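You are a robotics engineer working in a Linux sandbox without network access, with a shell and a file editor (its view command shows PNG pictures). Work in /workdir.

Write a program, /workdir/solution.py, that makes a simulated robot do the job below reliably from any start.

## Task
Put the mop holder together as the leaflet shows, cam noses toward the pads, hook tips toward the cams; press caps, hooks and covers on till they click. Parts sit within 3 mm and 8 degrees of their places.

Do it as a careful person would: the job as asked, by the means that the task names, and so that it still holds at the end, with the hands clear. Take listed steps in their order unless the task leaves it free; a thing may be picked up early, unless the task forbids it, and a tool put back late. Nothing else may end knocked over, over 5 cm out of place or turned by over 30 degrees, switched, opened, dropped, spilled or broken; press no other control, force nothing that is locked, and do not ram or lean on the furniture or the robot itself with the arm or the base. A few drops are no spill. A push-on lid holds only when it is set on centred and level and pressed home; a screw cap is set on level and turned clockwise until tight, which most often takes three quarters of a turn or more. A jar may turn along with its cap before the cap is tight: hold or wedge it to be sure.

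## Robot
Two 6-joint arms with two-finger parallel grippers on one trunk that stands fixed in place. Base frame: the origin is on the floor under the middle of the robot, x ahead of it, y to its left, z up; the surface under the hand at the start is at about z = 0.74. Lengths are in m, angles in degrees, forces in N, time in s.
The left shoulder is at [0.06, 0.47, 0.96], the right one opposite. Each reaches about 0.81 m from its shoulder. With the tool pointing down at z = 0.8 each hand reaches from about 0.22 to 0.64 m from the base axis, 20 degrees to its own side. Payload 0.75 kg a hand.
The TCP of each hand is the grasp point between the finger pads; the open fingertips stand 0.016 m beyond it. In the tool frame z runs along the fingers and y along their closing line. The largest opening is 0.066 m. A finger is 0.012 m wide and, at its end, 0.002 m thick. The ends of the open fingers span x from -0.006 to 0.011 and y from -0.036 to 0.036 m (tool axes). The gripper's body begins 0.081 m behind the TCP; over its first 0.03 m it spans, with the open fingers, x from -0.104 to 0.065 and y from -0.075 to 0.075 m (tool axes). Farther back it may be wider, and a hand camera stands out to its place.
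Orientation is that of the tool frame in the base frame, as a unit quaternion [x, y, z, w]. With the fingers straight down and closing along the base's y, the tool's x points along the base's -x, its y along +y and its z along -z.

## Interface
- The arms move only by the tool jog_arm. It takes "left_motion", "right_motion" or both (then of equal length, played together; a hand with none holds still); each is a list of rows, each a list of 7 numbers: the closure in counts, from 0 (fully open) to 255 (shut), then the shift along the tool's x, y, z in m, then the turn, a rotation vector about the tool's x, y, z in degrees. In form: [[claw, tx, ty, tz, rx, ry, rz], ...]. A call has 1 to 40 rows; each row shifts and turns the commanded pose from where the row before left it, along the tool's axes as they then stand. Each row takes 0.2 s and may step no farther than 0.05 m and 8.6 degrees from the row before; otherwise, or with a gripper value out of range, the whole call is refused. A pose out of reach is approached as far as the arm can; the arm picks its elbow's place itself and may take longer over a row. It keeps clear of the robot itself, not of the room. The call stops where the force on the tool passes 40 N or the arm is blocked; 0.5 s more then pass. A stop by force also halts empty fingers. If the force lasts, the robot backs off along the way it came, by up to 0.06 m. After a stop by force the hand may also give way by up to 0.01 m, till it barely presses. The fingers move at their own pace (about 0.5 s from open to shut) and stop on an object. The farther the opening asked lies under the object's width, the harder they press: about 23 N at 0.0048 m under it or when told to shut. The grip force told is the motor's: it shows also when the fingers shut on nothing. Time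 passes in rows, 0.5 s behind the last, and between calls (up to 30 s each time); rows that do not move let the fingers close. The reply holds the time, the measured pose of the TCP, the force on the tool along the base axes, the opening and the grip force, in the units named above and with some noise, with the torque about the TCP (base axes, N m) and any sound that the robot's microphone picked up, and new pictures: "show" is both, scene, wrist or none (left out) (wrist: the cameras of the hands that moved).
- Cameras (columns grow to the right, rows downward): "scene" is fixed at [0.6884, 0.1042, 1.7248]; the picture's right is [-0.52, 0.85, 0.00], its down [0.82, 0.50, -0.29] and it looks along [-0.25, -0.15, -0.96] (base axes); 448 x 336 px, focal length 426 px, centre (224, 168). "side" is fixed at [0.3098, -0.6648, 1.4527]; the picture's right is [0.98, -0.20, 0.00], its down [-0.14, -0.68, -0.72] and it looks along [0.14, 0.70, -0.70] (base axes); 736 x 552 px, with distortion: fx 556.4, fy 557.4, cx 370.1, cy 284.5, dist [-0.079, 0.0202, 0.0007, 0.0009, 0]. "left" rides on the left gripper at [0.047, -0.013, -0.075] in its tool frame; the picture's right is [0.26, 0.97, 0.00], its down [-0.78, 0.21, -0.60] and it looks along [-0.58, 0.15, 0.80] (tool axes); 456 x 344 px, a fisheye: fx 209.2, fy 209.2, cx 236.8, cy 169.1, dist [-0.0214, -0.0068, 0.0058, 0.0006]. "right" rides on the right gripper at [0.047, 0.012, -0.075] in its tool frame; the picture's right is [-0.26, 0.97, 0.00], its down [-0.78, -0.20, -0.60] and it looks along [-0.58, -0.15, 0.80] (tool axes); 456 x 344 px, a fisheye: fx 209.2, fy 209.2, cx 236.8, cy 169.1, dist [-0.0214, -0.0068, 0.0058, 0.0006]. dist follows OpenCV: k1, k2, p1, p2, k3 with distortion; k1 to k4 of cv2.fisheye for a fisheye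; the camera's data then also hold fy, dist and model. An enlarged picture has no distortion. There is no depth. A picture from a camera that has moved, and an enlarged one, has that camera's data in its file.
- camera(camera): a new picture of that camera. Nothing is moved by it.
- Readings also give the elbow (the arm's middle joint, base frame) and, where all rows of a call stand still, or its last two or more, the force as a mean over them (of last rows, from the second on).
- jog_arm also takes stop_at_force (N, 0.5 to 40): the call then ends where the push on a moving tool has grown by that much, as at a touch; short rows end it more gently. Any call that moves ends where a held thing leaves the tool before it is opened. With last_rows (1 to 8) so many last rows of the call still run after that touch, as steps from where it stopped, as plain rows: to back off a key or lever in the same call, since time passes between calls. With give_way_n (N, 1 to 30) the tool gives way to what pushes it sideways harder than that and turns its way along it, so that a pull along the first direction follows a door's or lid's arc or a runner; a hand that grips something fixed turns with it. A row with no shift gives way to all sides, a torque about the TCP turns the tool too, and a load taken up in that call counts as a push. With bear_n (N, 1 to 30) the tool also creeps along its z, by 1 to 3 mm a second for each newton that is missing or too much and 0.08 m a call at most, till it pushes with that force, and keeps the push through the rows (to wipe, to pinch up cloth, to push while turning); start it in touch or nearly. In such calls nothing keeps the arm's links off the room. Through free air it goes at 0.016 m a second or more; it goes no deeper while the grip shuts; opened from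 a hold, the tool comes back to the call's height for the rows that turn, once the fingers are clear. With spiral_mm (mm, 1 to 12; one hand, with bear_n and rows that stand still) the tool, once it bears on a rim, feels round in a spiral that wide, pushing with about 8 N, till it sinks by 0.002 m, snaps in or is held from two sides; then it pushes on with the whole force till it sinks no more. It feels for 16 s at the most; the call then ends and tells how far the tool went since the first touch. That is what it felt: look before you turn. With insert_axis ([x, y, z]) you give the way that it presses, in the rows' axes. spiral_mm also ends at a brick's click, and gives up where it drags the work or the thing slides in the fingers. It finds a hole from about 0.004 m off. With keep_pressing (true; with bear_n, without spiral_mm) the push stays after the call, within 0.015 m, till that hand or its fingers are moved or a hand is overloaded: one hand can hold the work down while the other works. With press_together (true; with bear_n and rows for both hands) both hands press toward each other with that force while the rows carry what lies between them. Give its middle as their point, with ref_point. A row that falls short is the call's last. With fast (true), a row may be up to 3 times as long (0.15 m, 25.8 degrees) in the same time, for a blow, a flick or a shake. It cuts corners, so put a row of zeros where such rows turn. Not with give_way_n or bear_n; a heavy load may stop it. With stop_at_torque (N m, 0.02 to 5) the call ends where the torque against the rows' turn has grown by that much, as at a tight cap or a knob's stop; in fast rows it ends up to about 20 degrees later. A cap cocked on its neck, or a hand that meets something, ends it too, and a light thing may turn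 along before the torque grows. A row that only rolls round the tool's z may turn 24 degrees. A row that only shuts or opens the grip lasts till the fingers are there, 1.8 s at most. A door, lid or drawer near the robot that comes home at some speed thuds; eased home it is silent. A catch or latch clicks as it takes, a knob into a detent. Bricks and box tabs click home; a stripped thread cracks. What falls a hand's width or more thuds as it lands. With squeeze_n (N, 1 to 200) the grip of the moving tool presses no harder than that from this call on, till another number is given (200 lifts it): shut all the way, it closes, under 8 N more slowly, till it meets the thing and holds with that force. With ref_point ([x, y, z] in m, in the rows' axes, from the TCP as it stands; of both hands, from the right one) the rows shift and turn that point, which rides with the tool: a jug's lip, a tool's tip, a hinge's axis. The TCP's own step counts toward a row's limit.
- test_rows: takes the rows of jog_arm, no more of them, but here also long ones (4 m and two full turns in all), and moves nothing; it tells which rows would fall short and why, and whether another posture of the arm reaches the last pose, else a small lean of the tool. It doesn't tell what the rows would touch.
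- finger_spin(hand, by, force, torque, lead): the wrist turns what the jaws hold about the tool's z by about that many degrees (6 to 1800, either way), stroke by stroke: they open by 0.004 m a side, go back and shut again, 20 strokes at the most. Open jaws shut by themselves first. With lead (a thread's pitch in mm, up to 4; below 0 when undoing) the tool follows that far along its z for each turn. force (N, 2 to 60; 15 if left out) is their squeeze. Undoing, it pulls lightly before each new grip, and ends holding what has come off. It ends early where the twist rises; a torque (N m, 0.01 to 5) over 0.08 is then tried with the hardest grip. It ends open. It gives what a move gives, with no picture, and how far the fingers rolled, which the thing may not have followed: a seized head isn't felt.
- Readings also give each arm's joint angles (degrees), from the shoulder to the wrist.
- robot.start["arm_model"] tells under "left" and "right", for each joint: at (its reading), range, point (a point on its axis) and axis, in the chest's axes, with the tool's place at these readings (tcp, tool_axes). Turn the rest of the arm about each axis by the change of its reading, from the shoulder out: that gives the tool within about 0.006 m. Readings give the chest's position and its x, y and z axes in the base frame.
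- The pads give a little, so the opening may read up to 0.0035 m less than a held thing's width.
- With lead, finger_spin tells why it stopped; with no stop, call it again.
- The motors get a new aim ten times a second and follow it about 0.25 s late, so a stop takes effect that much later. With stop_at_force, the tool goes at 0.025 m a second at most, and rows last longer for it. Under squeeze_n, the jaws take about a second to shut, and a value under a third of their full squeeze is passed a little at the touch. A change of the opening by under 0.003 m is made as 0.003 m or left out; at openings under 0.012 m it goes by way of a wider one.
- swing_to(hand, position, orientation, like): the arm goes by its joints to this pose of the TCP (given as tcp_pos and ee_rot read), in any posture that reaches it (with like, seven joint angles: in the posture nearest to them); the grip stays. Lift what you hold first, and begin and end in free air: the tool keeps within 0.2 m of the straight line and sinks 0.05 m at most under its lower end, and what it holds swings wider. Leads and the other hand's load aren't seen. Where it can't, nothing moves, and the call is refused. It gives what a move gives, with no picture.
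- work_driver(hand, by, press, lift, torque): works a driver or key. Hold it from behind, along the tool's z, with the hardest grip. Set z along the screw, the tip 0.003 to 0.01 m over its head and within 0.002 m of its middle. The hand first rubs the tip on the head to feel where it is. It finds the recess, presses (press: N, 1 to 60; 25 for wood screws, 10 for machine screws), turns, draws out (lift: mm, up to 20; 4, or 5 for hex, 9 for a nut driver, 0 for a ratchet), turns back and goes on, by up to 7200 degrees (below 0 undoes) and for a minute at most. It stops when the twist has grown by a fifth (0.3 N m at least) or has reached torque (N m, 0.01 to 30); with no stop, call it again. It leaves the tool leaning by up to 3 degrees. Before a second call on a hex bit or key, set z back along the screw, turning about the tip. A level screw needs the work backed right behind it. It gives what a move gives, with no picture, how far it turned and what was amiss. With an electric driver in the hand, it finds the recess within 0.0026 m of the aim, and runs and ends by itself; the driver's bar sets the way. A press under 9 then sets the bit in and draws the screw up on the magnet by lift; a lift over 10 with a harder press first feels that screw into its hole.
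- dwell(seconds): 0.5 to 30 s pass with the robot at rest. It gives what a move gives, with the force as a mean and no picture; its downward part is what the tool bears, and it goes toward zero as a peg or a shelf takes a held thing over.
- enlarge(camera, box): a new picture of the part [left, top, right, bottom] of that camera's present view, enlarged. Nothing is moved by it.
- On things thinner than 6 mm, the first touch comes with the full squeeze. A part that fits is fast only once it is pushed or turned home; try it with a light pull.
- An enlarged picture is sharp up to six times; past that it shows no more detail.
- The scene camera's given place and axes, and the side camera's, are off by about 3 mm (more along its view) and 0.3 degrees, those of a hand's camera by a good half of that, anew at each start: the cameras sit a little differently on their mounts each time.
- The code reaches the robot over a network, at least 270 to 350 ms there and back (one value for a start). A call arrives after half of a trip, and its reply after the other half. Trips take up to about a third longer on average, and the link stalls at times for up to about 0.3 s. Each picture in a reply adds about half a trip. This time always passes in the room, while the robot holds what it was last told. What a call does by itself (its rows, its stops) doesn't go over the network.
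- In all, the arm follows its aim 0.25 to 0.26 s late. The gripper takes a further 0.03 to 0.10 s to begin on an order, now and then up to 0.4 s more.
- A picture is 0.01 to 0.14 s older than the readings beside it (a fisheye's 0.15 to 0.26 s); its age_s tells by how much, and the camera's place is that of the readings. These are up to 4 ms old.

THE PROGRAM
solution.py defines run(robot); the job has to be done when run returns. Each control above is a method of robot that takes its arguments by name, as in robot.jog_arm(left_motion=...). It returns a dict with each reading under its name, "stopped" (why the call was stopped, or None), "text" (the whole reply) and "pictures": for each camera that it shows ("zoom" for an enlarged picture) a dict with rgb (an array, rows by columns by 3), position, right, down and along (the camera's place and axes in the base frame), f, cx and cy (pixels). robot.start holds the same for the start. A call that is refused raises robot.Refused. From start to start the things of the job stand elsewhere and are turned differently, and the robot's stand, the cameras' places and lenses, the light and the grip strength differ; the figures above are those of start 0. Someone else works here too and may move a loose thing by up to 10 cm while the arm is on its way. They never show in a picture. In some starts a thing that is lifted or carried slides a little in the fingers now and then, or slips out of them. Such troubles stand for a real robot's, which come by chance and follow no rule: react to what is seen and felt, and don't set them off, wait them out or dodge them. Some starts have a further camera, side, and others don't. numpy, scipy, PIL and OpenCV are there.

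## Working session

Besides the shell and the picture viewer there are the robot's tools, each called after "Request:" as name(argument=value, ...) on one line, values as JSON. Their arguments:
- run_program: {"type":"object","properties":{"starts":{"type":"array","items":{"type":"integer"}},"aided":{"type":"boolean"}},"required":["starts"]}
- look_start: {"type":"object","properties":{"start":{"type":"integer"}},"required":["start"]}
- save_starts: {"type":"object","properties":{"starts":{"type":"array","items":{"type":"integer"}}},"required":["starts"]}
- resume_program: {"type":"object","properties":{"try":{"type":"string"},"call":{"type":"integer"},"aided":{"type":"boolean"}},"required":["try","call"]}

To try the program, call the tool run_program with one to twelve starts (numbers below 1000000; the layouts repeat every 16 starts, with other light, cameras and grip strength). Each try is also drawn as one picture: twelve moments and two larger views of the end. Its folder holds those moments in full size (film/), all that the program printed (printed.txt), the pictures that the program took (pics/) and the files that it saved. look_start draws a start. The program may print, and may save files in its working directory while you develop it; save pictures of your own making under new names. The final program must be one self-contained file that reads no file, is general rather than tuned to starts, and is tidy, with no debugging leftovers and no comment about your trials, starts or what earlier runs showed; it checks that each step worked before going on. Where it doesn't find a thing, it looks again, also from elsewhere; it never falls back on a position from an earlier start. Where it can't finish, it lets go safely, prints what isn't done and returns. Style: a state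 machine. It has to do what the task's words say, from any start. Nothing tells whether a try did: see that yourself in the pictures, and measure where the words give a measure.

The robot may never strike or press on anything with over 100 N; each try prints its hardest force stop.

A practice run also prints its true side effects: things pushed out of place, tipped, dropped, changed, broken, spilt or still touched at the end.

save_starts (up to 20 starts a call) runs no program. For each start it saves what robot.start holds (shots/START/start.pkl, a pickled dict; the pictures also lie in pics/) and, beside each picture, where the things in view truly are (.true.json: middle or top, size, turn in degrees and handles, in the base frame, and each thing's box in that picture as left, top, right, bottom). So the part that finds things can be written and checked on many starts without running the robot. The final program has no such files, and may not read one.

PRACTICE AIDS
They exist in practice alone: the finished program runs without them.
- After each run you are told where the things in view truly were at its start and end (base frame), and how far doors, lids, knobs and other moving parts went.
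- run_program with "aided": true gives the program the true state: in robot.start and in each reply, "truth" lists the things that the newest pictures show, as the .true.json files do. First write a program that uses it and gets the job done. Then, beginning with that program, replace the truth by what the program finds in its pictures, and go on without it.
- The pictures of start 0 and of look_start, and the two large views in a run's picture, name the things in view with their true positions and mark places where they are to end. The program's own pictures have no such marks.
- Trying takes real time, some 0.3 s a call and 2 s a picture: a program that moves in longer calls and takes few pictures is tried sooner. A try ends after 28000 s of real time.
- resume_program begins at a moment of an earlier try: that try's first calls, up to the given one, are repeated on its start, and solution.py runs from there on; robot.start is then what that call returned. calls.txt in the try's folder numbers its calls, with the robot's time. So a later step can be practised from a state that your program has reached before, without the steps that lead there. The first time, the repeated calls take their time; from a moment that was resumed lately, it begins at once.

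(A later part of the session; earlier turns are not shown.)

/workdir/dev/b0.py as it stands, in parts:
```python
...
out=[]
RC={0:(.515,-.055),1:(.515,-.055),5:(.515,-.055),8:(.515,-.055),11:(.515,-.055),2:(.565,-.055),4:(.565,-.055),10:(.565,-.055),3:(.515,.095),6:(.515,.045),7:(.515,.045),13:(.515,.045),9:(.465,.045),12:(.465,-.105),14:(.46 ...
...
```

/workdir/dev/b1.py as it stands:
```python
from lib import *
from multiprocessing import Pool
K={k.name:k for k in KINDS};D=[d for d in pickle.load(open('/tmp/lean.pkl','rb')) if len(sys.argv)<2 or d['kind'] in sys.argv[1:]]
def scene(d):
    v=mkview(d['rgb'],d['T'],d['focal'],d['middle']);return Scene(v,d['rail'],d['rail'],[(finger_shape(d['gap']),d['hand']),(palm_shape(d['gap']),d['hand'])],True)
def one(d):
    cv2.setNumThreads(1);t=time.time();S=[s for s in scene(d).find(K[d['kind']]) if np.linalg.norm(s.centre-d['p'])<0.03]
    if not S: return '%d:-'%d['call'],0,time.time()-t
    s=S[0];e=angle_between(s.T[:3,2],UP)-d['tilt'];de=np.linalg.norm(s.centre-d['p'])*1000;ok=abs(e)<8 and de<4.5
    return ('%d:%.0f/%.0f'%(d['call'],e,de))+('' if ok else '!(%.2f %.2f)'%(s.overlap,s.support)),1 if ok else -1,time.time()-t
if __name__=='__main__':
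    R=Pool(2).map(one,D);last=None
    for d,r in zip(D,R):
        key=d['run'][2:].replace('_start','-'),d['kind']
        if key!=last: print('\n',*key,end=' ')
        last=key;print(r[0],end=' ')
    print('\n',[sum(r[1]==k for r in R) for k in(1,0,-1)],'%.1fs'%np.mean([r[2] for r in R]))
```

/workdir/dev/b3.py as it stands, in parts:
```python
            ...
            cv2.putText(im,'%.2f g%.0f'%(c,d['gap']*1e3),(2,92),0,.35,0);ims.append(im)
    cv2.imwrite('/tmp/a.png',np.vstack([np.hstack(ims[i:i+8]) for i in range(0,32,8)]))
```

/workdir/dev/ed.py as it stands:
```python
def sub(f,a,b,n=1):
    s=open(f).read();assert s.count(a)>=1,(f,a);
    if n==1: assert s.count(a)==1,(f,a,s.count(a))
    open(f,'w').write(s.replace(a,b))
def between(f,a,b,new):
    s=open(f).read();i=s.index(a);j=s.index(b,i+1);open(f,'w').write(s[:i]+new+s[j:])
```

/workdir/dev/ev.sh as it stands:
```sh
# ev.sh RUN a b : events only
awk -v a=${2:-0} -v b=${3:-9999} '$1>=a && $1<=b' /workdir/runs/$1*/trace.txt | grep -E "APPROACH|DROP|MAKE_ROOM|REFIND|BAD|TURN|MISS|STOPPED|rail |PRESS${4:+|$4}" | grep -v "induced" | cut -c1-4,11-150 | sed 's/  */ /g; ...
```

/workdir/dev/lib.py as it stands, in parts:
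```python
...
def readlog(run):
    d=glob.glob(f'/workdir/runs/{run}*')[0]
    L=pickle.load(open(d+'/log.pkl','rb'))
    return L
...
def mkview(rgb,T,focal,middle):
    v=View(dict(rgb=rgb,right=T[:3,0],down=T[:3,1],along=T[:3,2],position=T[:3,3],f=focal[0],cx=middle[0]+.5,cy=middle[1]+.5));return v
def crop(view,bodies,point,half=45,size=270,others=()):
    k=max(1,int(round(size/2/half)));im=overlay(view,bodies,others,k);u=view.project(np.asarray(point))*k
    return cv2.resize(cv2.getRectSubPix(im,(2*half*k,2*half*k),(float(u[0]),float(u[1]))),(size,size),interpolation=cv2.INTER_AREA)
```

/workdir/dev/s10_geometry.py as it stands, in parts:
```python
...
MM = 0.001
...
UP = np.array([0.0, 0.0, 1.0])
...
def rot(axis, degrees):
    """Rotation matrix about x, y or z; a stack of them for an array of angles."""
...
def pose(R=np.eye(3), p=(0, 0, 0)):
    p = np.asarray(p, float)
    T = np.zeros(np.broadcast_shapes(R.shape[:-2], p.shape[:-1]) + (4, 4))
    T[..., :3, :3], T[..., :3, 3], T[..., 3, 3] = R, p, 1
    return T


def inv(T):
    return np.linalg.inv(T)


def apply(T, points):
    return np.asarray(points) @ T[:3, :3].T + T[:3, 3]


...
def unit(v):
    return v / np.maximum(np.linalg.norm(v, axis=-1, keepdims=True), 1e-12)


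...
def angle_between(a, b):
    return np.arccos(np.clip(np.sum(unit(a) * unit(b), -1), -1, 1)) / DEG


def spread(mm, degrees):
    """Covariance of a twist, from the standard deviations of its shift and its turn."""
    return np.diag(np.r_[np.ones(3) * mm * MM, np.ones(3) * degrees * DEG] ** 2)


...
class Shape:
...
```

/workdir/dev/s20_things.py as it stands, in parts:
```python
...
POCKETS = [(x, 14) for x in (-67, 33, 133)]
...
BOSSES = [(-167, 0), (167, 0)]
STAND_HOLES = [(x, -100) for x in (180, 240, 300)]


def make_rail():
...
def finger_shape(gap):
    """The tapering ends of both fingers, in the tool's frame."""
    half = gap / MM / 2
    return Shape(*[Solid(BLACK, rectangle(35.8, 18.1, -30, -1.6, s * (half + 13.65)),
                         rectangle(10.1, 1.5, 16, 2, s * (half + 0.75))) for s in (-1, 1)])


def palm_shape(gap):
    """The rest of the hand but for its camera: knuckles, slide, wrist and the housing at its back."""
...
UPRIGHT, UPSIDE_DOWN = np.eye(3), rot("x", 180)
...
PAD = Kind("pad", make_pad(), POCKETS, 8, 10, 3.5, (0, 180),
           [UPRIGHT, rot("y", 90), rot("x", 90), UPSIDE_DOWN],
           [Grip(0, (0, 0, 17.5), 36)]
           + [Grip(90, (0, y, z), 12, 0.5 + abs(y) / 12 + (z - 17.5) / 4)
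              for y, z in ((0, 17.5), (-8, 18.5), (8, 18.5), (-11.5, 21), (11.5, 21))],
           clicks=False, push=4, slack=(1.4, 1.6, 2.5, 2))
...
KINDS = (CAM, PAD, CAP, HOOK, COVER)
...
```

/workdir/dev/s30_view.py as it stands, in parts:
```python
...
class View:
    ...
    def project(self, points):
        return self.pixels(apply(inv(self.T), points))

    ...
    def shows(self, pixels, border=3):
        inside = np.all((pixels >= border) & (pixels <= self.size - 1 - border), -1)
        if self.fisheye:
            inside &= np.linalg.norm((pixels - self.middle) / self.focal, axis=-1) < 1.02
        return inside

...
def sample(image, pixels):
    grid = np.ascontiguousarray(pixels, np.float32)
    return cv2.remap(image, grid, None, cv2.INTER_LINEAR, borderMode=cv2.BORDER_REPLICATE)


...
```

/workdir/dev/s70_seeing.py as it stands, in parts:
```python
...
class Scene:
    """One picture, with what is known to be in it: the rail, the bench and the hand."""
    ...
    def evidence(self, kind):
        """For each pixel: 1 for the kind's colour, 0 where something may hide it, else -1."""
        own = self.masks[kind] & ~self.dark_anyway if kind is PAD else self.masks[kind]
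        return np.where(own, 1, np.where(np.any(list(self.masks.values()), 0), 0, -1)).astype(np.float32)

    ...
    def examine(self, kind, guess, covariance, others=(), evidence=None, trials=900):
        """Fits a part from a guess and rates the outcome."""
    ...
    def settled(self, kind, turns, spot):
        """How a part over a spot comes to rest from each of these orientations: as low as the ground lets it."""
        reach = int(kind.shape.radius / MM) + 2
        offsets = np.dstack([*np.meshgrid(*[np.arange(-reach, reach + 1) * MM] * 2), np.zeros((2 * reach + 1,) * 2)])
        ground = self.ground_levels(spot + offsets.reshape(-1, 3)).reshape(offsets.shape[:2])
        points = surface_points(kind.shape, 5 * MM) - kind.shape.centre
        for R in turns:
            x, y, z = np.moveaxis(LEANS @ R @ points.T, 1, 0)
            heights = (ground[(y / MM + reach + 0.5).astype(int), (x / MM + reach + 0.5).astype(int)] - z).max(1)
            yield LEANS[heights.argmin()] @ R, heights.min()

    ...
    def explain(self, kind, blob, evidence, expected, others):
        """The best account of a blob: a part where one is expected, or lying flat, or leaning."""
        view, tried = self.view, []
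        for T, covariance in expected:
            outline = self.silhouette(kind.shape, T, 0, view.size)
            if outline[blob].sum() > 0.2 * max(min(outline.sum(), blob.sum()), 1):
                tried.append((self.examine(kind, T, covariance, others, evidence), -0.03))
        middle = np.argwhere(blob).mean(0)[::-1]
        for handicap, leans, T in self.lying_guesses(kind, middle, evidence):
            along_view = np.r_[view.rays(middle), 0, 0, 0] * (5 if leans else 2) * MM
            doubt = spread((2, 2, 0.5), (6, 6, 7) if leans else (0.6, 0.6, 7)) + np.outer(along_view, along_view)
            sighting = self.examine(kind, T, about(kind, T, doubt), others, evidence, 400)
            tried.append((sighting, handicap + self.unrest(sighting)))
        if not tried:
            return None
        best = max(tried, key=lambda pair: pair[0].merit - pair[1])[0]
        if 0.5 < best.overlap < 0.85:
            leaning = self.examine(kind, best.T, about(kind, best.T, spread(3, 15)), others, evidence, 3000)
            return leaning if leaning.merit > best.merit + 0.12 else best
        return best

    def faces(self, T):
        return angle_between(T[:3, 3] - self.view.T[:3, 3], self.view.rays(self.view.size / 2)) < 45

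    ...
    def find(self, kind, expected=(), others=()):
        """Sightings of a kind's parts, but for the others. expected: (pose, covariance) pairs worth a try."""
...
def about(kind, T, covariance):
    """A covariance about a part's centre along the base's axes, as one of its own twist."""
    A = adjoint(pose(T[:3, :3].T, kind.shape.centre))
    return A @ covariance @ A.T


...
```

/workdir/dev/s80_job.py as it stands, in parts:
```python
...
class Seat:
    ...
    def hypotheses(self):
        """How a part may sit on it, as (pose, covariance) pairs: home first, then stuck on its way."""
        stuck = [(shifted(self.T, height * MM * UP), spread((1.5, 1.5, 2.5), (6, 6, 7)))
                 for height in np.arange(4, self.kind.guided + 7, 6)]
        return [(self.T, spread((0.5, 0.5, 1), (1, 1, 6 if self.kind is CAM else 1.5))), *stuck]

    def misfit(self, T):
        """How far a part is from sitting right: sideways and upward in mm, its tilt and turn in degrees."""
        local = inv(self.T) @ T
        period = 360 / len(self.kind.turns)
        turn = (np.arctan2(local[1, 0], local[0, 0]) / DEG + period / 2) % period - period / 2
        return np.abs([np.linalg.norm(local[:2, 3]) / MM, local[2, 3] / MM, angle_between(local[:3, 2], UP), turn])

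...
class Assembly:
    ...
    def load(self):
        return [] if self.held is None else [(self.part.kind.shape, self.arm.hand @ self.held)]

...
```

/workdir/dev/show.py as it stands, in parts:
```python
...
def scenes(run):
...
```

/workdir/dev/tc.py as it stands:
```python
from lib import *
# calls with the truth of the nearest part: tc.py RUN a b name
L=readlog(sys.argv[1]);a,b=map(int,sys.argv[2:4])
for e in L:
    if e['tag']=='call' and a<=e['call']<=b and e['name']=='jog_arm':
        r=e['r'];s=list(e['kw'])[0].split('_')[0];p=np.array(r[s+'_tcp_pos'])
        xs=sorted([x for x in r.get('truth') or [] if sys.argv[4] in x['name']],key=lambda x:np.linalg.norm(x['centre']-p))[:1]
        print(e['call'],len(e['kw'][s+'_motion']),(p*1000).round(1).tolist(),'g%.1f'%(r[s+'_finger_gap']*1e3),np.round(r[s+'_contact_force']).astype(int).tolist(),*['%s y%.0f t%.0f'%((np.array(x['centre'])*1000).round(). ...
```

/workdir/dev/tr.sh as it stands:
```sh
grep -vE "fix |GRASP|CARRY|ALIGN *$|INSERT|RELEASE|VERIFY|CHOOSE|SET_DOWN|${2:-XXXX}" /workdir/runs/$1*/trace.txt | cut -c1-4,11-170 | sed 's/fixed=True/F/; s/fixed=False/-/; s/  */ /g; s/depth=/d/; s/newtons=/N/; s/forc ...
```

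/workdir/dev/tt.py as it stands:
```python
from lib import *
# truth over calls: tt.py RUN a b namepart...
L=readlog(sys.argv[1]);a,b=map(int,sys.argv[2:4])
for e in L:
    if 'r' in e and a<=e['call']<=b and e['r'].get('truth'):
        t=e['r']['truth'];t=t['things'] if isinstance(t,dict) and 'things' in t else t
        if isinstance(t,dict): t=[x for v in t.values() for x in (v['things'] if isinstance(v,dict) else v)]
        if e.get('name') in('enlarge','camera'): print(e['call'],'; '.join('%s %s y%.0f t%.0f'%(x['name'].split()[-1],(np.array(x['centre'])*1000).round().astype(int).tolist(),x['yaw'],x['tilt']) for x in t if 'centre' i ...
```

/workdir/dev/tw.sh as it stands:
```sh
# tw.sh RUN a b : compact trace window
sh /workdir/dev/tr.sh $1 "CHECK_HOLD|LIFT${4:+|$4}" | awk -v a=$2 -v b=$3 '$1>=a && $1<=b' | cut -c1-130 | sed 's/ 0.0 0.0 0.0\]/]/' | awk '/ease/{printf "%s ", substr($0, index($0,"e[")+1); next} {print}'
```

```bash
cd /workdir/dev && export OMP_NUM_THREADS=1 OPENBLAS_NUM_THREADS=1; cat > p_tmp.py <<'EOF'
from ed import *
f='s70_seeing.py'
between(f,'        if 0.5 < best.overlap < 0.85:','    def faces(self','''        if best.overlap > 0.5 and min(best.overlap, best.support) < 0.85:
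            leaning = self.examine(kind, best.T, about(kind, best.T, spread(3, 15)), others, evidence, 3000)
            best = leaning if leaning.merit > best.merit + 0.08 else best
        if kind is PAD and self.shows_ribs_at_foot(best.T):
            reversed_pose = best.T @ pose(UPSIDE_DOWN, 2 * PAD.shape.centre)
            return self.examine(kind, reversed_pose, about(kind, reversed_pose, spread(1, 3)), others, evidence)
        return best

    def shows_ribs_at_foot(self, T):
        """Whether a pad that was fitted at this pose is the other way up: its ribs belong near its top."""
        eye = unit(apply(inv(T), self.view.T[:3, 3]) - PAD.shape.centre)
        y, z = np.meshgrid(np.arange(-40, 40) / 16 * RIB_PITCH, np.add.outer((18.5, 2.3), np.arange(20) * 0.4))
        pixels = self.view.project(apply(T, np.dstack([np.full_like(y, 6 * np.sign(eye[0])), y, z]) * MM))
        if abs(eye[0]) < 0.3 or sample(self.masks[PAD].astype(np.float32), pixels).mean() < 0.99:
            return False
        strips = sample(self.view.smooth, pixels).reshape(2, 5, 4, -1, 3).mean((2, 4))
        waves = np.exp(2j * np.pi * np.outer(y[0], (1, 2, 3)) / RIB_PITCH) * np.hanning(len(y[0]))[:, None]
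        near_top, near_foot = np.abs((strips - strips.mean(-1, keepdims=True)) @ waves).sum((1, 2))
        return near_foot > 1.3 * near_top

''')
sub('s20_things.py',"STAND_HOLES = [(x, -100) for x in (180, 240, 300)]\n","STAND_HOLES = [(x, -100) for x in (180, 240, 300)]\nRIB_PITCH = 5.6   # on a pad's wide faces\n")
EOF
python3 p_tmp.py; python3 b1.py pad
sed -i 's|        ground = self.ground_levels(spot + offsets.reshape(-1, 3)).reshape(offsets.shape\[:2\])|        ground = self.ground_levels(spot + offsets.reshape(-1, 3)).reshape(offsets.shape[:2])\n        ground = cv2.dilate(ground, np.ones((7, 7)))|' s70_seeing.py; python3 b1.py pad
```

```text
 0-59 pad 18:-5/5!(0.88 0.75) 357:1/3 382:1/1 
 1-64 pad 326:-1/1 330:-4/1 333:-4/1 336:-3/1 339:-3/1 342:91/1!(0.92 1.00) 
 1-67 pad 62:-180/3!(0.91 0.97) 261:-0/1 332:-180/1!(0.95 0.99) 335:-180/2!(0.95 1.00) 367:49/10!(0.92 0.57) 370:91/18!(0.77 0.75) 376:- 382:-9/9!(0.88 0.69) 422:-4/2 427:37/15!(0.88 0.57) 430:55/5!(0.91 0.67) 433:44/12!(0.90 0.57) 
 3-104 pad 18:-3/2 21:-1/0 285:-1/1 288:-2/1 292:-4/2 295:-1/1 298:-21/2!(0.85 0.70) 301:-14/2!(0.88 0.90) 304:- 308:-2/2 311:0/1 315:-2/3 
 3-107 pad 18:-0/2 21:-0/2 333:-0/3 336:1/3 361:1/1 
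 3-120 pad 18:-3/2 21:-1/3 279:-0/2 283:-0/2 286:- 289:0/3 296:-3/2 299:36/3!(0.88 0.79) 324:1/1 
 3-84 pad 362:-7/17!(0.80 0.83) 365:-7/6!(0.78 0.90) 
 3-88 pad 18:-3/1 21:-40/3!(0.95 0.77) 339:-20/6!(0.89 0.73) 345:- 349:-3/2 352:-2/2 355:-14/3!(0.84 0.89) 384:-3/7!(0.97 0.97) 387:-5/6!(0.98 0.97) 390:0/6!(0.97 0.95) 
 3-91 pad 18:-3/5!(0.91 0.73) 276:1/1 302:1/2 305:-5/2 
 [36, 4, 23] 0.9s

 0-59 pad 18:18/1!(0.88 0.93) 357:1/3 382:1/1 
 1-64 pad 326:-2/1 330:91/5!(0.93 1.00) 333:-5/6!(0.92 0.97) 336:90/6!(0.91 0.96) 339:-5/6!(0.93 1.00) 342:-4/6!(0.91 0.97) 
 1-67 pad 62:-180/3!(0.91 0.97) 261:-0/1 332:-180/1!(0.95 0.99) 335:-180/2!(0.95 1.00) 367:50/10!(0.92 0.57) 370:91/18!(0.77 0.78) 376:-3/6!(0.86 0.75) 382:0/1 422:-4/2 427:-0/1 430:51/5!(0.90 0.66) 433:44/12!(0.90 0.57) 
 3-104 pad 18:-2/2 21:-0/3 285:-0/1 288:-1/1 292:-2/2 295:-1/1 298:16/2!(0.86 0.87) 301:-2/1 304:- 308:-2/2 311:-2/1 315:-2/3 
 3-107 pad 18:-0/2 21:-0/2 333:-0/3 336:1/3 361:1/1 
 3-120 pad 18:-3/1 21:-1/1 279:-0/2 283:-0/2 286:- 289:2/3 296:-3/2 299:-0/2 324:1/1 
 3-84 pad 362:162/15!(0.83 0.63) 365:-7/6!(0.78 0.90) 
 3-88 pad 18:-3/1 21:-41/2!(0.95 0.83) 339:-1/4 345:- 349:-3/2 352:-2/2 355:-14/3!(0.84 0.87) 384:-3/7!(0.97 0.97) 387:-5/6!(0.98 0.97) 390:0/6!(0.97 0.95) 
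 3-91 pad 18:-0/2 276:1/1 302:1/2 305:-5/2 
 [38, 3, 22] 1.0s
```

```bash
cd /workdir/dev && cat > b5.py <<'EOF'
import sys;A=sys.argv[1:];sys.argv=sys.argv[:1]
from b1 import *
ims=[]
for a in A:
    r,c=a.split(':');d=[d for d in D if d['run'].endswith(r) and d['call']==int(c) and d['kind']=='pad'][0];sc=scene(d);ex=sc.explain;got=[]
    def spy(*a): 
        b=ex(*a)
        if b and np.linalg.norm(b.centre-d['p'])<.04: got.append(b)
        return b
    sc.explain=spy;sc.find(PAD);v=sc.view
    print(a,[('%.2f %.2f %.2f t%.0f'%(b.overlap,b.support,b.shown,angle_between(b.T[:3,2],UP)),(b.centre-d['p'])*1000) for b in got],np.percentile(v.smooth.mean(-1),75))
    v.rgb=255*(v.rgb/255)**0.6;cs,_=cv2.findContours((sc.evidence(PAD)>0).astype(np.uint8),cv2.RETR_LIST,cv2.CHAIN_APPROX_NONE);cv2.drawContours(v.rgb,cs,-1,(255,0,255),1)
    ims.append(crop(v,[(PAD.shape,b.T) for b in got[:1]],d['p'],100,230,sc.fixed))
cv2.imwrite('/tmp/a.png',np.hstack(ims)[...,::-1])
EOF
python3 b5.py 104:304 120:286 88:345 88:384; sh tw.sh 023_start88 352 400 "ease|push" | cut -c1-100
```

```text
104:304 [('0.87 0.17 0.97 t90', array([ 3.52, -1.32, -5.54]))] 91.41478
120:286 [('0.89 0.45 0.81 t91', array([-1.87,  0.03, -3.58]))] 113.704926
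88:345 [('0.90 0.14 0.99 t90', array([ 4.79,  1.59, -4.1 ]))] 120.35126
88:384 [('0.97 0.97 0.99 t87', array([ 5.64,  4.52, -0.42]))] 135.1963
 352 saw parts=[('pad', 182, -227, 0)]
 352 hover o0.88 s0.64 v0.96 c[8.3 3.4 0.7 0.1 -19.8 2.6] -
 352 APPROACH pad at [ 182 -227 0.] -> -67 STOPOVER right c18.8 w36 tilt -0>0 q[54 55 57 2 68 73.]
 355 saw parts=[('pad', 180, -229, 1)]
 355 hover o0.84 s0.89 v0.93 c[-3.2 0.0 2.5 0.3 9.0 0.3] -
 362 at e[0.4 0.0 -0.4 -0.3 -0.3 -0.6]
 363 grip g33.6 width=36.0
 365 held o0.93 s0.74 v0.87 c[-1.8 0.3 -1.4 -0.2 7.8 -0.6] - chi=15.58
 369 held o0.96 s0.73 v0.88 c[-0.9 0.1 0.4 0.0 3.0 0] F chi=9.61
 375 down e[-1.3 -0.2 -0.4 -0.1 -0.1 -0.1]
 378 APPROACH pad at [ -40 -130 6.] -> -67 left c12.1 w36 tilt -45>45 q[ 33 61 55 51 49 -81.]
 384 saw parts=[('pad', -46, -124, 6), ('cap', -98, -176, 7)]
 384 hover o0.97 s0.98 v0.99 c[1.1 -7.1 -3.4 0.2 -2.6 0.2] -
 384 APPROACH pad at [ -46 -124 6.] -> -67 left c15.5 w36 tilt -37>50 q[ 32 61 58 60 49 -89.]
 387 saw parts=[('pad', -45, -125, 6), ('cap', -98, -177, 7)]
 387 hover o0.98 s0.79 v0.99 c[-0.4 0.6 0.6 0.1 1.9 0.1] -
 387 APPROACH pad at [ -45 -125 6.] -> -67 left c16.4 w36 tilt -34>55 q[ 31 61 60 68 49 -97.]
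 390 saw parts=[('pad', -45, -125, 7), ('cap', -97, -176, 7)]
 390 hover o0.98 s0.95 v0.99 c[-2.2 0.2 -0.1 -0.2 1.2 -0.5] -
 397 at e[-0.1 -0.9 -0.3 -0.2 0.2 0.5]
 398 grip g33.6 width=36.0
 400 held o0.97 s0.95 v0.88 c[3.5 0.0 -0.1 -0.2 -2.7 -0.6] F chi=10.01
```

View /tmp/a.png

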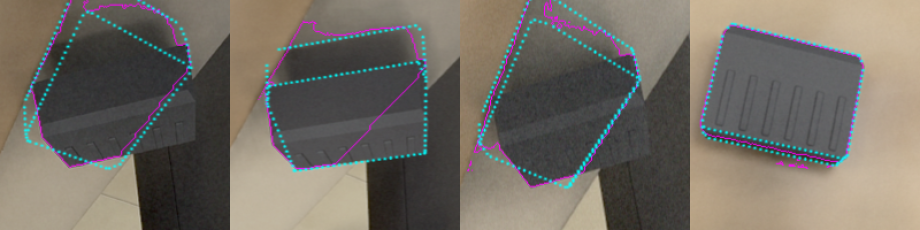

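```bash
cd /workdir/dev && sh ev.sh 023_start82 0 720; sh tw.sh 023_start82 290 330 "ease" | cut -c1-110;  python3 tc.py 023_start82 305 327 'grip pad' | cut -c1-90
```

```text
| 40 A pad [-45 75 14] -> -67 S right c29.5 w36 tilt 55>55| 68 A cam [-239 -59 12] -> -20 S left c15.8 w28 tilt 10>10| 97 A cam [ -30 -140 12] -> -20 right c10.6 w28 tilt 40>40| 137 A cam [-298 104 12] -> -120 S left c15.0 w28 tilt -25>-25| 167 A cam [-160 -150 12] -> -120 left c8.3 w28 tilt 30>30| 204 A cam [-398 -71 11] -> 80 S left c14.1 w28 tilt -15>-15| 230 A cam [ -30 -140 12] -> 80 right c6.6 w28 tilt 20>20| 270 A pad [ -95 -140 14] -> -67 left c14.2 w12 tilt -45>-45| 308 BAD SEAT | 308 A pad [-67 14 21] -> -67 left c16.4 w12 tilt -43>-45| 311 A pad [-68 10 31] -> -67 left c15.0 w12 tilt -37>-45| 325 STOPPED why=stopped in row 3 (left hand): the force on the tool passed its limit 40 N (the readings are from after the stop); the co| 349 BAD SEAT | 349 A pad [-67 12 26] -> -67 left c17.6 w12 tilt -46>-40| 380 A pad [-100 -140 14] -> -67 left c13.9 w12 tilt -45>-45| 415 BAD SEAT | 415 A pad [-67 13 25] -> -67 left c14.9 w12 tilt -43>-45| 430 STOPPED why=stopped in row 2 (left hand): the force on the tool passed its limit 40 N (the readings are from after the stop); the co| 454 BAD SEAT | 454 A pad [-67 10 30] -> -67 left c14.6 w12 tilt -48>-45| 457 A pad [-68 11 30] -> -67 left c15.8 w12 tilt -52>-40| 485 MISS (x2)| 515 A pad [-100 -140 14] -> -67 left c14.4 w12 tilt -40>-40| 552 BAD SEAT | 552 A pad [-67 15 21] -> -67 left c17.2 w12 tilt -47>-50| 564 TURN | 570 A pad [ 204 -184 14] -> 33 right c7.6 w12 tilt -25>-25| 576 A pad [235 -14 14] -> 33 right c8.2 w12 tilt -25>-25| 604 MISS | 625 BAD SEAT | 625 A pad [33 14 23] -> 33 right c8.4 w12 tilt 30>30| 628 A pad [ 206 -179 16] -> 133 right c6.4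 w36 tilt 1>-10| 631 A pad [ 206 -183 15] -> 133 right c5.5 w36 tilt 10>10| 675 A cap [-360 -124 7] -> -20 S left c12.6 w21 tilt 0>0| 700 A cap [-100 -140 7] -> -20 right c7.6 w21 tilt 30>30
 290 held o0.93 s0.83 v0.75 c[0 1.2 2.7 -0.6 0.1 -0.3] F chi=4.95
 294 held o0.94 s0.80 v0.76 c[-0.1 1.1 2.6 -0.6 0.2 -0.4] F chi=4.90
 301 in e[-0.7 0.1 -0.2 -0.6 -0.4 0.3]
 302 push N4 height=-0.5 f[-2.0 2.8 9.0]
 308 review kind=pad o0.81 s0.86 v0.98 misfit=[0.1 1.1 1.7 2.0] rival=0.02
 308 BAD SEAT 
 308 APPROACH pad at [-67 14 21.] -> -67 left c16.4 w12 tilt -43>-45 q[ 52 64 48 -46 47 -101.]
 311 saw parts=[('pad', -68, 10, 31)]
 311 hover o0.82 s0.88 v1.00 c[-0.9 -6.5 9.7 -6.5 -1.2 -2.1] F
 311 APPROACH pad at [-68 10 31.] -> -67 left c15.0 w12 tilt -37>-45 q[ 52 64 48 -46 47 -101.]
 314 saw parts=[('pad', -67, 13, 24)]
 314 hover o0.90 s0.91 v0.98 c[0.3 4.7 -6.1 2.6 0.3 0] F
 323 at e[-0.4 -0.3 -0.2 0.8 -1.0 1.0]
 324 grip g10.4 width=12.0
 325 HEARD None STOP stopped in row 3 (left hand): the force on the tool passed its limit at 40 N (the reading
 325 STOPPED why=stopped in row 3 (left hand): the force on the tool passed its limit at 40 N (the readings ar
 325 RECOVER 
 327 held o0.89 s0.76 v0.84 c[0.8 6.6 -3.6 2.2 0.7 -1.6] F chi=24.50
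305 2 [552.9, 13.0, 785.7] g25.4 [12, -15, -6] [578, 12, 771] y90 t0
306 6 [556.3, 11.6, 828.3] g25.4 [2, -1, -6] [578, 12, 771] y90 t0
307 1 [557.3, 11.3, 830.7] g65.3 [9, -12, -5] [578, 12, 771] y90 t0
309 6 [550.7, 10.5, 829.5] g65.3 [7, -8, -5] [578, 12, 771] y90 t0
310 1 [552.4, 7.3, 838.3] g65.3 [1, -1, -4] [578, 12, 771] y90 t0
312 6 [549.6, 11.3, 847.4] g65.3 [1, -2, -5] [578, 12, 771] y90 t0
313 1 [549.2, 11.3, 847.3] g65.3 [11, -15, -4] [578, 12, 771] y90 t0
315 1 [549.2, 11.4, 847.1] g25.4 [14, -17, -3] [578, 12, 771] y90 t0
316 3 [550.6, 15.5, 809.2] g25.4 [6, -7, -1] [578, 12, 771] y90 t0
317 1 [553.3, 9.3, 817.8] g25.4 [-10, 12, 2] [578, 12, 771] y90 t0
318 1 [553.3, 9.6, 811.5] g25.4 [2, -3, 3] [578, 12, 771] y90 t0
319 1 [549.3, 13.6, 800.9] g25.4 [2, -4, 1] [578, 12, 771] y90 t0
320 1 [549.6, 13.4, 796.9] g25.4 [-10, 12, 3] [578, 12, 771] y90 t0
321 1 [551.5, 11.3, 795.3] g25.4 [-11, 12, 4] [578, 12, 771] y90 t0
322 1 [552.0, 10.8, 793.9] g25.4 [-10, 13, 2] [578, 12, 771] y90 t0
323 1 [551.6, 11.2, 790.0] g25.4 [-10, 12, 3] [578, 12, 771] y90 t0
324 1 [551.8, 11.0, 790.2] g10.4 [-6, 9, 4] [578, 13, 771] y90 t2
325 3 [549.6, 11.8, 792.4] g10.4 [1, 1, -2] [577, 14, 774] y89 t6
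326 3 [548.8, 9.5, 814.6] g10.4 [2, -1, -5] [577, 11, 797] y89 t12
```

```bash
cd /workdir/dev && G=1 H=85 S=300 python3 show.py 023_start82 294 308 311
```

```text
(no output)
```

View /tmp/a.png

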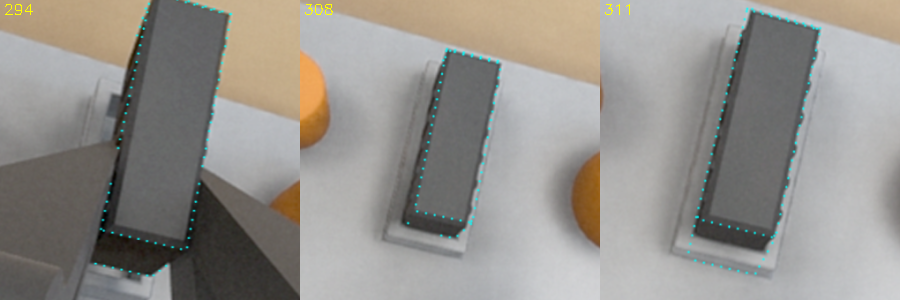

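```bash
cd /workdir/dev && export OMP_NUM_THREADS=1 OPENBLAS_NUM_THREADS=1; cat > b6.py <<'EOF'
from show import *
exec([l for l in open('b0.py') if l.startswith('RC=')][0]);out=[]
for d in sorted(glob.glob('/workdir/runs/02[013-9]*')):
    run=d.split('/')[-1];s=int(run.split('start')[1]);L=readlog(run);TR={e['call']:e['r'].get('truth') for e in L if 'r' in e};rail=pose(rot('z',-90),(*RC[s%16],0.749))
    st={};cur=None
    for e in L:
        if e['tag']=='snap': cur=e['state']
        if e['tag']=='look': st[e['call']]=cur
    for c,e in scenes(run).items():
        if not(st[c]=='inspect' or st[c] in('verify','approach') and e['kind']=='pad'): continue
        v=e['view']
        for x in TR[c] or []:
            if x['name']!='grip pad': continue
            p=apply(inv(rail),x['centre'])*1000
            for q in POCKETS:
                S=e['rail']@pose(p=np.array([*q,8])*MM)
                if np.hypot(*(p[:2]-q))<12 and v.shows(v.project(S[:3,3]),60) and np.linalg.norm(S[:2,3]-e['hand'][:2,3])<(0.17 if st[c]=='inspect' else 0.05):
                    out.append(dict(run=run,call=c,what=st[c],S=S,up=p[2]-22,tilt=x['tilt'],rgb=np.clip(v.rgb,0,255).astype(np.uint8),T=v.T,focal=v.focal,middle=v.middle,rail=e['rail'],gap=e['gap'],hand=e['hand'],seated=[(n,T) for n,T in e['seated'] if np.abs(T-S).max()>1e-4]))
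pickle.dump(out,open('/tmp/seatlooks.pkl','wb'));print(len(out),[(d['run'][2:],d['call'],d['what'],round(d['up']),d['tilt']) for d in out if d['up']>1.5 or d['tilt']>3])
EOF
python3 b6.py; cat > b7.py <<'EOF'
from lib import *
from multiprocessing import Pool
K={k.name:k for k in KINDS};D=pickle.load(open('/tmp/seatlooks.pkl','rb'));D=[d for i,d in enumerate(D) if d['what']!='inspect' or i%4==0]
base=PAD.shape.solids[0]
if len(sys.argv)>1: PAD.shape=Shape(base,*eval(sys.argv[1]))
def one(d):
    cv2.setNumThreads(1);v=mkview(d['rgb'],d['T'],d['focal'],d['middle']);sc=Scene(v,d['rail'],d['rail'],[(finger_shape(d['gap']),d['hand']),(palm_shape(d['gap']),d['hand'])],True)
    seat=Seat(PAD,d['S']);home,*stuck=(sc.examine(PAD,*g,[(K[n].shape,T) for n,T in d['seated']]) for g in seat.hypotheses());b=max(stuck,key=lambda s:s.merit)
    return [*seat.misfit(home.T),home.overlap,home.support,b.merit-home.merit,*seat.misfit(b.T)]
R=np.array(Pool(2).map(one,D));bad=np.array([d['up']>1.5 or d['tilt']>3 for d in D])
for w in('verify','approach','inspect'):
    m=np.array([d['what']==w for d in D])&~bad;print(w,m.sum(),'alarms',np.sum(np.any(R[m,:4]>PAD.slack,1)|(R[m,6]>.05)));print(np.percentile(R[m,:7],(0,50,95,100),axis=0))
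for d,r in zip(D,R):
    if d['up']>1.5 or d['tilt']>3: print(d['run'][-2:],d['call'],round(d['up']),d['tilt'],r)
EOF
python3 b7.py; python3 b7.py "[block(BLACK,12.9,30,11,25.5)]"
```

```text
365 [('1_start73', 396, 'approach', 10, 0), ('1_start73', 413, 'approach', 10, 0), ('3_start82', 349, 'verify', 4, 18), ('3_start82', 352, 'approach', 4, 18), ('3_start82', 454, 'verify', 5, 19), ('3_start82', 457, 'approach', 5, 19), ('3_start82', 460, 'approach', 5, 19), ('3_start84', 362, 'verify', 4, 15), ('3_start84', 365, 'approach', 4, 15)]
verify 87 alarms 16
[[ 0.01  0.01  0.03  0.    0.78  0.59 -0.13]
 [ 0.33  0.47  0.35  0.18  0.86  0.91 -0.01]
 [ 0.69  1.45  1.9   0.9   0.96  0.99  0.08]
 [ 0.79  2.1   3.19  1.98  0.99  1.    0.13]]
approach 18 alarms 3
[[ 0.07  0.01  0.15  0.    0.78  0.71 -0.08]
 [ 0.44  0.46  0.4   0.32  0.84  0.89 -0.02]
 [ 0.58  1.68  2.05  1.29  0.98  0.95  0.06]
 [ 0.61  1.97  2.16  2.11  0.99  0.99  0.12]]
inspect 65 alarms 3
[[ 0.01  0.01  0.01  0.    0.71  0.79 -0.04]
 [ 0.12  0.17  0.24  0.23  0.8   0.91 -0.  ]
 [ 0.26  0.39  0.72  0.79  0.88  0.96  0.04]
 [ 0.44  0.47  0.8   0.98  0.89  0.98  0.07]]
73 396 10 0 [ 1.4   3.24  1.97  0.36  0.73  0.33  0.41  4.75 12.68 11.11  3.38]
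73 413 10 0 [ 0.83  1.22  1.45  0.51  0.71  0.46  0.33  5.27 10.87 10.77  0.06]
82 349 4 18 [0.8  1.54 1.68 0.62 0.79 0.84 0.12 1.84 4.23 8.84 0.56]
82 352 4 18 [1.49 3.05 3.81 0.39 0.85 0.68 0.1  3.26 6.64 3.44 0.29]
82 454 5 19 [0.47 0.45 0.73 0.28 0.81 0.51 0.21 3.1  7.43 3.49 0.71]
82 457 5 19 [0.44 0.96 3.68 0.09 0.8  0.72 0.13 0.83 5.26 7.59 0.33]
82 460 5 19 [0.8  0.2  3.67 0.44 0.77 0.74 0.13 0.79 6.17 8.22 0.77]
84 362 4 15 [0.47 2.61 0.39 1.29 0.81 0.6  0.15 1.17 5.7  9.19 1.33]
84 365 4 15 [ 0.6   2.61  3.46  0.01  0.81  0.67  0.12  1.79  6.93 11.64  1.32]
verify 87 alarms 9
[[ 0.08  0.04  0.06  0.    0.78  0.72 -0.15]
 [ 0.42  0.52  0.47  0.17  0.86  0.92 -0.  ]
 [ 1.04  1.46  1.87  0.67  0.98  0.99  0.06]
 [ 1.16  2.07  2.19  1.32  0.99  0.99  0.12]]
approach 18 alarms 1
[[ 0.04  0.    0.17  0.01  0.79  0.77 -0.07]
 [ 0.48  0.48  0.59  0.2   0.85  0.93 -0.  ]
 [ 0.77  1.35  1.77  0.89  0.97  0.98  0.04]
 [ 0.93  1.43  2.5   0.99  0.99  0.99  0.04]]
inspect 65 alarms 0
[[ 0.04  0.02  0.02  0.    0.71  0.85 -0.05]
 [ 0.14  0.18  0.36  0.2   0.8   0.92 -0.01]
 [ 0.3   0.4   0.78  0.84  0.88  0.98  0.02]
 [ 0.38  0.53  1.05  0.97  0.89  1.    0.04]]
73 396 10 0 [ 1.27  3.35  1.97  0.24  0.73  0.3   0.43  4.75 12.68 11.11  3.38]
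73 413 10 0 [ 0.83  1.12  1.54  0.59  0.71  0.34  0.38  5.23 10.9  10.77  0.04]
82 349 4 18 [0.61 1.57 1.76 1.07 0.79 0.71 0.2  1.6  6.76 8.24 0.22]
82 352 4 18 [1.56 3.41 4.1  0.03 0.88 0.85 0.04 1.77 4.43 8.33 0.86]
82 454 5 19 [0.32 0.82 0.85 0.58 0.83 0.57 0.24 2.71 9.77 7.59 0.2 ]
82 457 5 19 [0.76 0.58 2.89 0.98 0.84 0.79 0.04 1.11 4.48 8.17 0.5 ]
82 460 5 19 [ 0.64  0.93  2.3   0.62  0.78  0.8   0.04  1.37  4.93 10.26  1.03]
84 362 4 15 [0.42 2.84 0.89 2.45 0.81 0.66 0.05 3.6  7.83 7.26 2.38]
84 365 4 15 [ 0.2   2.87  1.51  3.18  0.8   0.78  0.14  1.02  5.59 13.26  0.66]
```

```bash
cd /workdir/dev && cat v4.py; sh tw.sh 023_start84 318 366 "ease" | cut -c1-100;  sh tw.sh 023_start87 215 420 "ease|saw" | cut -c1-80
```

```text
from lib import *
# error of the believed held pose against truth, in the rail's frame, at the last look before an insertion, and at the entry
K={k.name:(k,n) for n,k in NAMES.items()};R={}
for d in sorted(glob.glob('/workdir/runs/%s*'%sys.argv[1])):
    run=d.split('/')[-1];L=readlog(run);st=None;tr={e['call']:e['r'].get('truth') for e in L if 'r' in e}
    misses=[int(l.split()[0]) for l in open(d+'/trace.txt') if 'MISS' in l]
    for e in L:
        if e['tag']=='snap': st=e['state']
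        if e['tag']=='seen' and e['what']=='held' and st=='insert':
            k,n=K[e['kind']];t=tr[e['call']];rl=[x for x in t if x['name']=='holder rail']
            if not rl: continue
            rail=pose(rot('z',-90),np.array(rl[0]['centre'])-(0,0,0.020))
            mine=inv(look['rail'])@e['T'];c=apply(mine,k.shape.centre)
            xs=[x for x in t if x['name']==n]
            x=min(xs,key=lambda x:np.linalg.norm(apply(inv(rail),x['centre'])-c))
            err=(c-apply(inv(rail),x['centre']))*1e3
            if np.abs(err).max()>15: continue
            yaw=(np.arctan2(mine[1,0],mine[0,0])/DEG-(x['yaw']+90)+90)%180-90
            miss=any(0<m-e['call']<16 for m in misses)
            R.setdefault(k.name,[]).append([*err,yaw*(k is not CAP),angle_between(mine[:3,2],UP),x['tilt'],miss])
            if miss and os.environ.get('V'): print(run[-2:],e['call'],k.name,look['side'],np.round(R[k.name][-1][:6],1))
        if e['tag']=='look': look=e
for k,r in R.items():
    r=np.array(r);print(k,len(r),'mean',r.mean(0).round(2),'sd',r.std(0).round(2))
 323 at e[0.3 0.2 -0.3 0.5 0.3 0.2]
 324 grip g10.4 width=12.0
 326 held o0.94 s0.88 v0.73 c[0.1 0.9 -2.2 -2.4 -0.9 -0.1] F chi=9.61
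 330 held o0.91 s0.92 v0.74 c[0.2 0.3 -2.2 -1.2 -1.5 0.1] F chi=7.99
 334 held o0.92 s0.88 v0.73 c[-0.1 0.9 -3.4 -2.0 -0.4 0.0] F chi=10.51
 341 in e[-2.1 0.4 5.2 -0.2 1.5 0.0]
 341 MISS 
 344 held o0.90 s0.90 v0.74 c[0.4 1.0 -3.4 -1.9 -1.3 -0.4] F chi=11.52
 348 held o0.90 s0.90 v0.71 c[-0.2 -0.1 -2.7 -4.0 0.1 0] F chi=13.48
 355 in e[-2.9 -2.7 1.3 -1.9 1.3 0.5]
 356 push N4 height=-0.2 f[-8.7 -5.3 17.8]
 362 review kind=pad o0.81 s0.91 v0.94 misfit=[1.2 5.7 9.2 1.3] rival=0.14
 362 BAD SEAT 
 362 APPROACH pad at [32 11 28.] -> 33 right c8.3 w12 tilt 34>25 q[ 41 61 46 -19 57 49.]
 365 saw parts=[('pad', 32, 10, 29)]
 365 hover o0.80 s0.94 v0.96 c[0 -0.5 1.3 2.6 0.1 0] F
 215 review kind=pad o0.86 s0.81 v0.82 misfit=[0.3 0.3 0.1 0.0] rival=0.01
 215 APPROACH pad at [ 376 -137 14.] -> -67 STOPOVER right c10.5 w36 tilt 0>0 q[
 221 hover o0.97 s0.97 v1.00 c[0.5 1.0 1.2 -0.2 0.3 0.4] -
 228 at e[-0.2 -0.1 -0.1 0.3 -0.1 -0.5]
 229 grip g33.5 width=36.0
 231 held o0.98 s0.76 v0.84 c[0.4 0.0 -2.3 -0.1 0.9 -0.5] - chi=5.75
 235 held o0.97 s0.88 v0.82 c[-0.2 0.1 -0.3 1.1 -0.1 0.0] - chi=2.75
 240 down e[0.5 -0.3 1.1 -0.2 -0.7 -0.1]
 243 APPROACH pad at [ 50 -140 14.] -> -67 left c5.4 w36 tilt 10>10 q[ 35 57 52 
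 249 hover o0.94 s0.97 v0.98 c[2.0 -1.7 1.6 0 -0.2 -0.5] F
 257 at e[-0.3 0.5 -0.4 0.1 -0.2 -0.5]
 258 grip g33.5 width=36.0
 260 held o0.94 s0.90 v0.84 c[0.2 -0.3 -0.5 -0.3 0.2 -0.3] F chi=2.41
 263 held o0.96 s0.85 v0.84 c[0.2 -0.3 -0.5 -0.2 0.1 -0.3] F chi=2.70
 267 held o0.87 s0.87 v0.83 c[0.6 -0.3 0 -0.2 0.2 -0.3] F chi=1.07
 274 in e[-0.5 -0.4 5.5 -0.2 -0.2 -0.1]
 274 MISS 
 277 held o0.90 s0.92 v0.84 c[0.3 -0.4 -0.5 -0.3 0.0 -0.3] F chi=2.61
 280 held o0.86 s0.86 v0.84 c[0.5 -0.3 -0.1 -0.3 0.2 -0.3] F chi=1.12
 287 in e[0 -0.2 4.7 0.1 0.8 0.7]
 287 MISS 
 290 held o0.86 s0.87 v0.83 c[0.5 -0.3 -0.2 -0.5 0.1 0] F chi=0.88
 294 held o0.89 s0.84 v0.83 c[0.6 -0.2 -0.1 -0.3 0 -0.2] F chi=0.70
 301 in e[-0.4 -0.1 5.7 0.7 0.5 0.2]
 301 MISS 
 304 held o0.87 s0.93 v0.84 c[0.8 -0.3 -0.3 0 -0.7 -0.6] F chi=3.37
 307 held o0.85 s0.81 v0.83 c[0.6 -0.3 0 -0.3 0.1 -0.3] F chi=1.12
 314 in e[-0.9 -0.5 5.1 -1.0 1.4 0.3]
 314 MISS 
 317 held o0.90 s0.94 v0.84 c[0.2 -0.4 -0.7 0.1 -0.3 -0.6] F chi=5.60
 320 held o0.85 s0.81 v0.82 c[0.6 -0.3 0 -0.3 0.1 -0.2] F chi=0.81
 327 in e[0.4 -0.7 4.4 -0.5 0.9 0.4]
 327 MISS 
 330 held o0.88 s0.91 v0.85 c[0.4 -0.3 -0.4 -0.4 -0.2 -0.1] F chi=1.93
 333 held o0.85 s0.84 v0.83 c[0.7 -0.2 0.0 -0.3 0.0 -0.3] F chi=0.85
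 340 in e[-0.3 -0.1 5.2 -0.2 0.5 -0.1]
 340 MISS 
 343 held o0.88 s0.90 v0.83 c[1.2 -0.2 0.1 -0.2 -0.9 -0.3] F chi=1.33
 347 held o0.94 s0.89 v0.84 c[-0.7 -0.2 -0.8 0.5 0.2 -0.6] F chi=5.78
 352 down e[-0.7 -0.9 1.1 0.2 0.7 -0.3]
 355 APPROACH pad at [ 50 -140 14.] -> -67 left c5.7 w36 tilt 0>0 q[ 37 59 47 -0
 358 hover o0.95 s0.98 v0.99 c[-0.1 -2.3 1.5 -0.2 -0.1 0.3] -
 365 at e[-0.1 0.5 -0.6 0.5 -0.6 0]
 366 grip g33.5 width=36.0
 368 held o0.94 s0.85 v0.82 c[0.7 -0.3 0.1 -0.1 -0.3 -0.3] F chi=2.03
 372 held o0.91 s0.82 v0.81 c[0.8 -0.3 0.5 -0.5 -0.4 -0.1] F chi=1.09
 375 held o0.89 s0.89 v0.82 c[0.7 -0.2 0.3 0.5 -0.4 -0.5] F chi=4.50
 382 in e[-0.1 0.6 -0.2 1.2 -0.5 -0.8]
 383 push N4 height=0.9 f[9.9 -6.1 12.8]
 389 review kind=pad o0.99 s0.92 v0.95 misfit=[0.1 1.3 0.1 0.1] rival=00
 389 APPROACH pad at [329 80 14.] -> 133 right c5.8 w36 tilt 15>15 q[ 36 58 49 1
 395 hover o0.96 s0.96 v0.99 c[-0.2 2.6 1.0 0.0 0.5 0.8] -
 403 at e[0.5 0.2 -0.5 -0.2 0.0 0.1]
 404 grip g33.5 width=36.0
 406 held o0.98 s0.71 v0.87 c[1.6 -0.1 -1.7 -0.2 0.6 0.2] F chi=5.64
 410 held o0.88 s0.60 v0.86 c[1.6 -0.1 -1.6 -0.3 0.5 0.2] F chi=4.42
 413 held o0.87 s0.79 v0.87 c[2.3 -0.3 -3.3 -0.2 5.1 0.0] F chi=14.16
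 420 in e[1.0 0.5 1.2 -0.6 4.3 -1.0]
```

```bash
cd /workdir/dev && V=1 python3 v4.py 023; python3 tc.py 023_start87 272 274 'grip pad';  python3 tc.py 023_start87 286 287 'grip pad'; python3 tc.py 023_start87 326 327 'grip pad'; python3 tc.py 023_start87 381 383 'grip pad'; python3 tt.py 023_start87 277 277 rail;  G=1 H=100 S=300 python3 show.py 023_start87 267 280 375
```

```text
07 62 cam left [ 0.4  0.2 -0.8  1.5  5.1  5. ]
07 76 cam left [ 0.8 -0.1 -0.9  1.9  4.7  5. ]
07 173 cam right [ 0.2  0.4 -0.1 -0.1  4.8  5. ]
07 186 cam right [ 0.3  0.  -0.8 -0.2  4.6  5. ]
20 61 cam left [-0.  -0.4 -0.2  3.6  4.2  5. ]
81 260 pad right [1.2 0.4 0.4 0.6 5.  5. ]
82 478 pad left [ 0.5 -0.8  0.1 -1.6 12.6 14. ]
82 492 pad left [ 0.7  0.2 -1.4 -0.3  5.6  7. ]
82 597 pad right [-0.  -0.2  0.2  1.6  8.8  8. ]
84 334 pad right [ 0.8 -0.5 -0.1 -0.9  3.7  5. ]
84 384 pad right [ 0.2 -0.3 -0.2 -0.2  4.6  5. ]
87 134 cam left [ 0.6 -0.2 -0.4  0.2  4.8  5. ]
87 267 pad left [-0.1 -1.   0.8 -0.5  4.1  4. ]
87 280 pad left [-0.9 -1.7  0.3 -0.2  5.   5. ]
87 294 pad left [-0.4 -1.7  0.8 -0.1  4.2  4. ]
87 307 pad left [-1.  -1.5  0.7  0.   5.7  6. ]
87 320 pad left [-0.6 -1.4  0.2 -0.1  5.3  5. ]
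87 333 pad left [-0.8 -1.4  0.8 -0.1  4.8  5. ]
87 566 cap left [-1.8 -1.7  1.8  0.   5.3  4. ]
87 580 cap left [-1.9 -1.3  1.3  0.   5.3  4. ]
87 594 cap left [-1.5 -1.4  0.9  0.   5.5  4. ]
87 608 cap left [-1.  -1.6  1.8  0.   5.7  4. ]
87 622 cap left [-1.2 -1.9  1.   0.   5.2  4. ]
87 636 cap left [-1.4 -1.4  1.3  0.   5.1  3. ]
88 61 cam left [0.3 0.6 0.3 1.7 4.1 5. ]
88 75 cam left [ 0.4 -0.2 -0.3  2.   4.   4. ]
88 89 cam left [-0.2 -1.3  0.5  0.8  4.3  4. ]
88 103 cam left [-0.  -0.6 -0.   3.5  3.6  4. ]
88 120 cam left [-0.3 -0.6  0.6  3.2  5.5  5. ]
88 605 hook right [-1.4 -0.2  0.4 -1.2  2.6  3. ]
88 619 hook right [-0.4  0.5  0.3 -2.4  2.8  4. ]
88 633 hook right [ 0.   0.9  1.1 -1.3  2.8  3. ]
88 647 hook right [-0.3 -0.  -0.8 -2.4  2.7  4. ]
88 660 hook right [-0.6 -0.1 -0.3 -2.7  2.9  4. ]
91 170 cam left [-0.1  0.9 -0.4 -0.6  4.5  5. ]
cam 50 mean [ 0.14  0.12 -0.33  0.5   4.5   4.74  0.24] sd [0.55 0.51 0.49 1.49 0.48 0.52 0.43]
pad 52 mean [-0.49  0.03 -0.95  0.08  4.93  6.58  0.23] sd [1.27 0.89 1.85 0.97 2.   4.47 0.42]
cap 39 mean [-0.29 -0.42  0.39  0.    4.68  4.23  0.15] sd [0.66 0.62 0.65 0.   0.53 0.48 0.36]
hook 38 mean [-0.06  0.32 -0.22 -0.35  4.04  4.45  0.13] sd [0.63 0.68 0.75 1.34 0.97 0.75 0.34]
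cover 22 mean [ 0.3  -0.3   0.06  0.28  4.89  4.32  0.  ] sd [0.5  0.54 0.58 0.44 0.87 0.7  0.  ]
272 1 [528.9, 102.6, 792.6] g33.5 [-14, 9, 2] [531, 110, 779] y90 t1
273 1 [529.2, 102.4, 792.4] g33.5 [-14, 10, 5] [531, 110, 779] y90 t1
274 1 [529.5, 102.1, 792.3] g33.5 [-17, 13, 12] [531, 110, 779] y90 t1
286 1 [529.1, 103.7, 791.7] g33.5 [-14, 10, 5] [531, 111, 779] y90 t1
287 1 [529.5, 103.3, 791.7] g33.5 [-20, 14, 12] [531, 111, 779] y90 t1
326 1 [528.9, 103.4, 791.6] g33.5 [-16, 10, 5] [531, 111, 778] y90 t1
327 1 [529.3, 103.2, 791.4] g33.5 [-17, 13, 10] [531, 111, 778] y90 t1
381 1 [526.3, 112.7, 787.8] g33.5 [-14, 9, 1] [528, 111, 776] y-90 t1
382 1 [526.6, 112.8, 785.2] g33.5 [-14, 10, 1] [529, 111, 774] y-90 t1
383 3 [527.0, 112.7, 782.9] g33.5 [10, -6, 13] [528, 111, 772] y-90 t1
277 rail [515, 44, 769] y-90 t0
```

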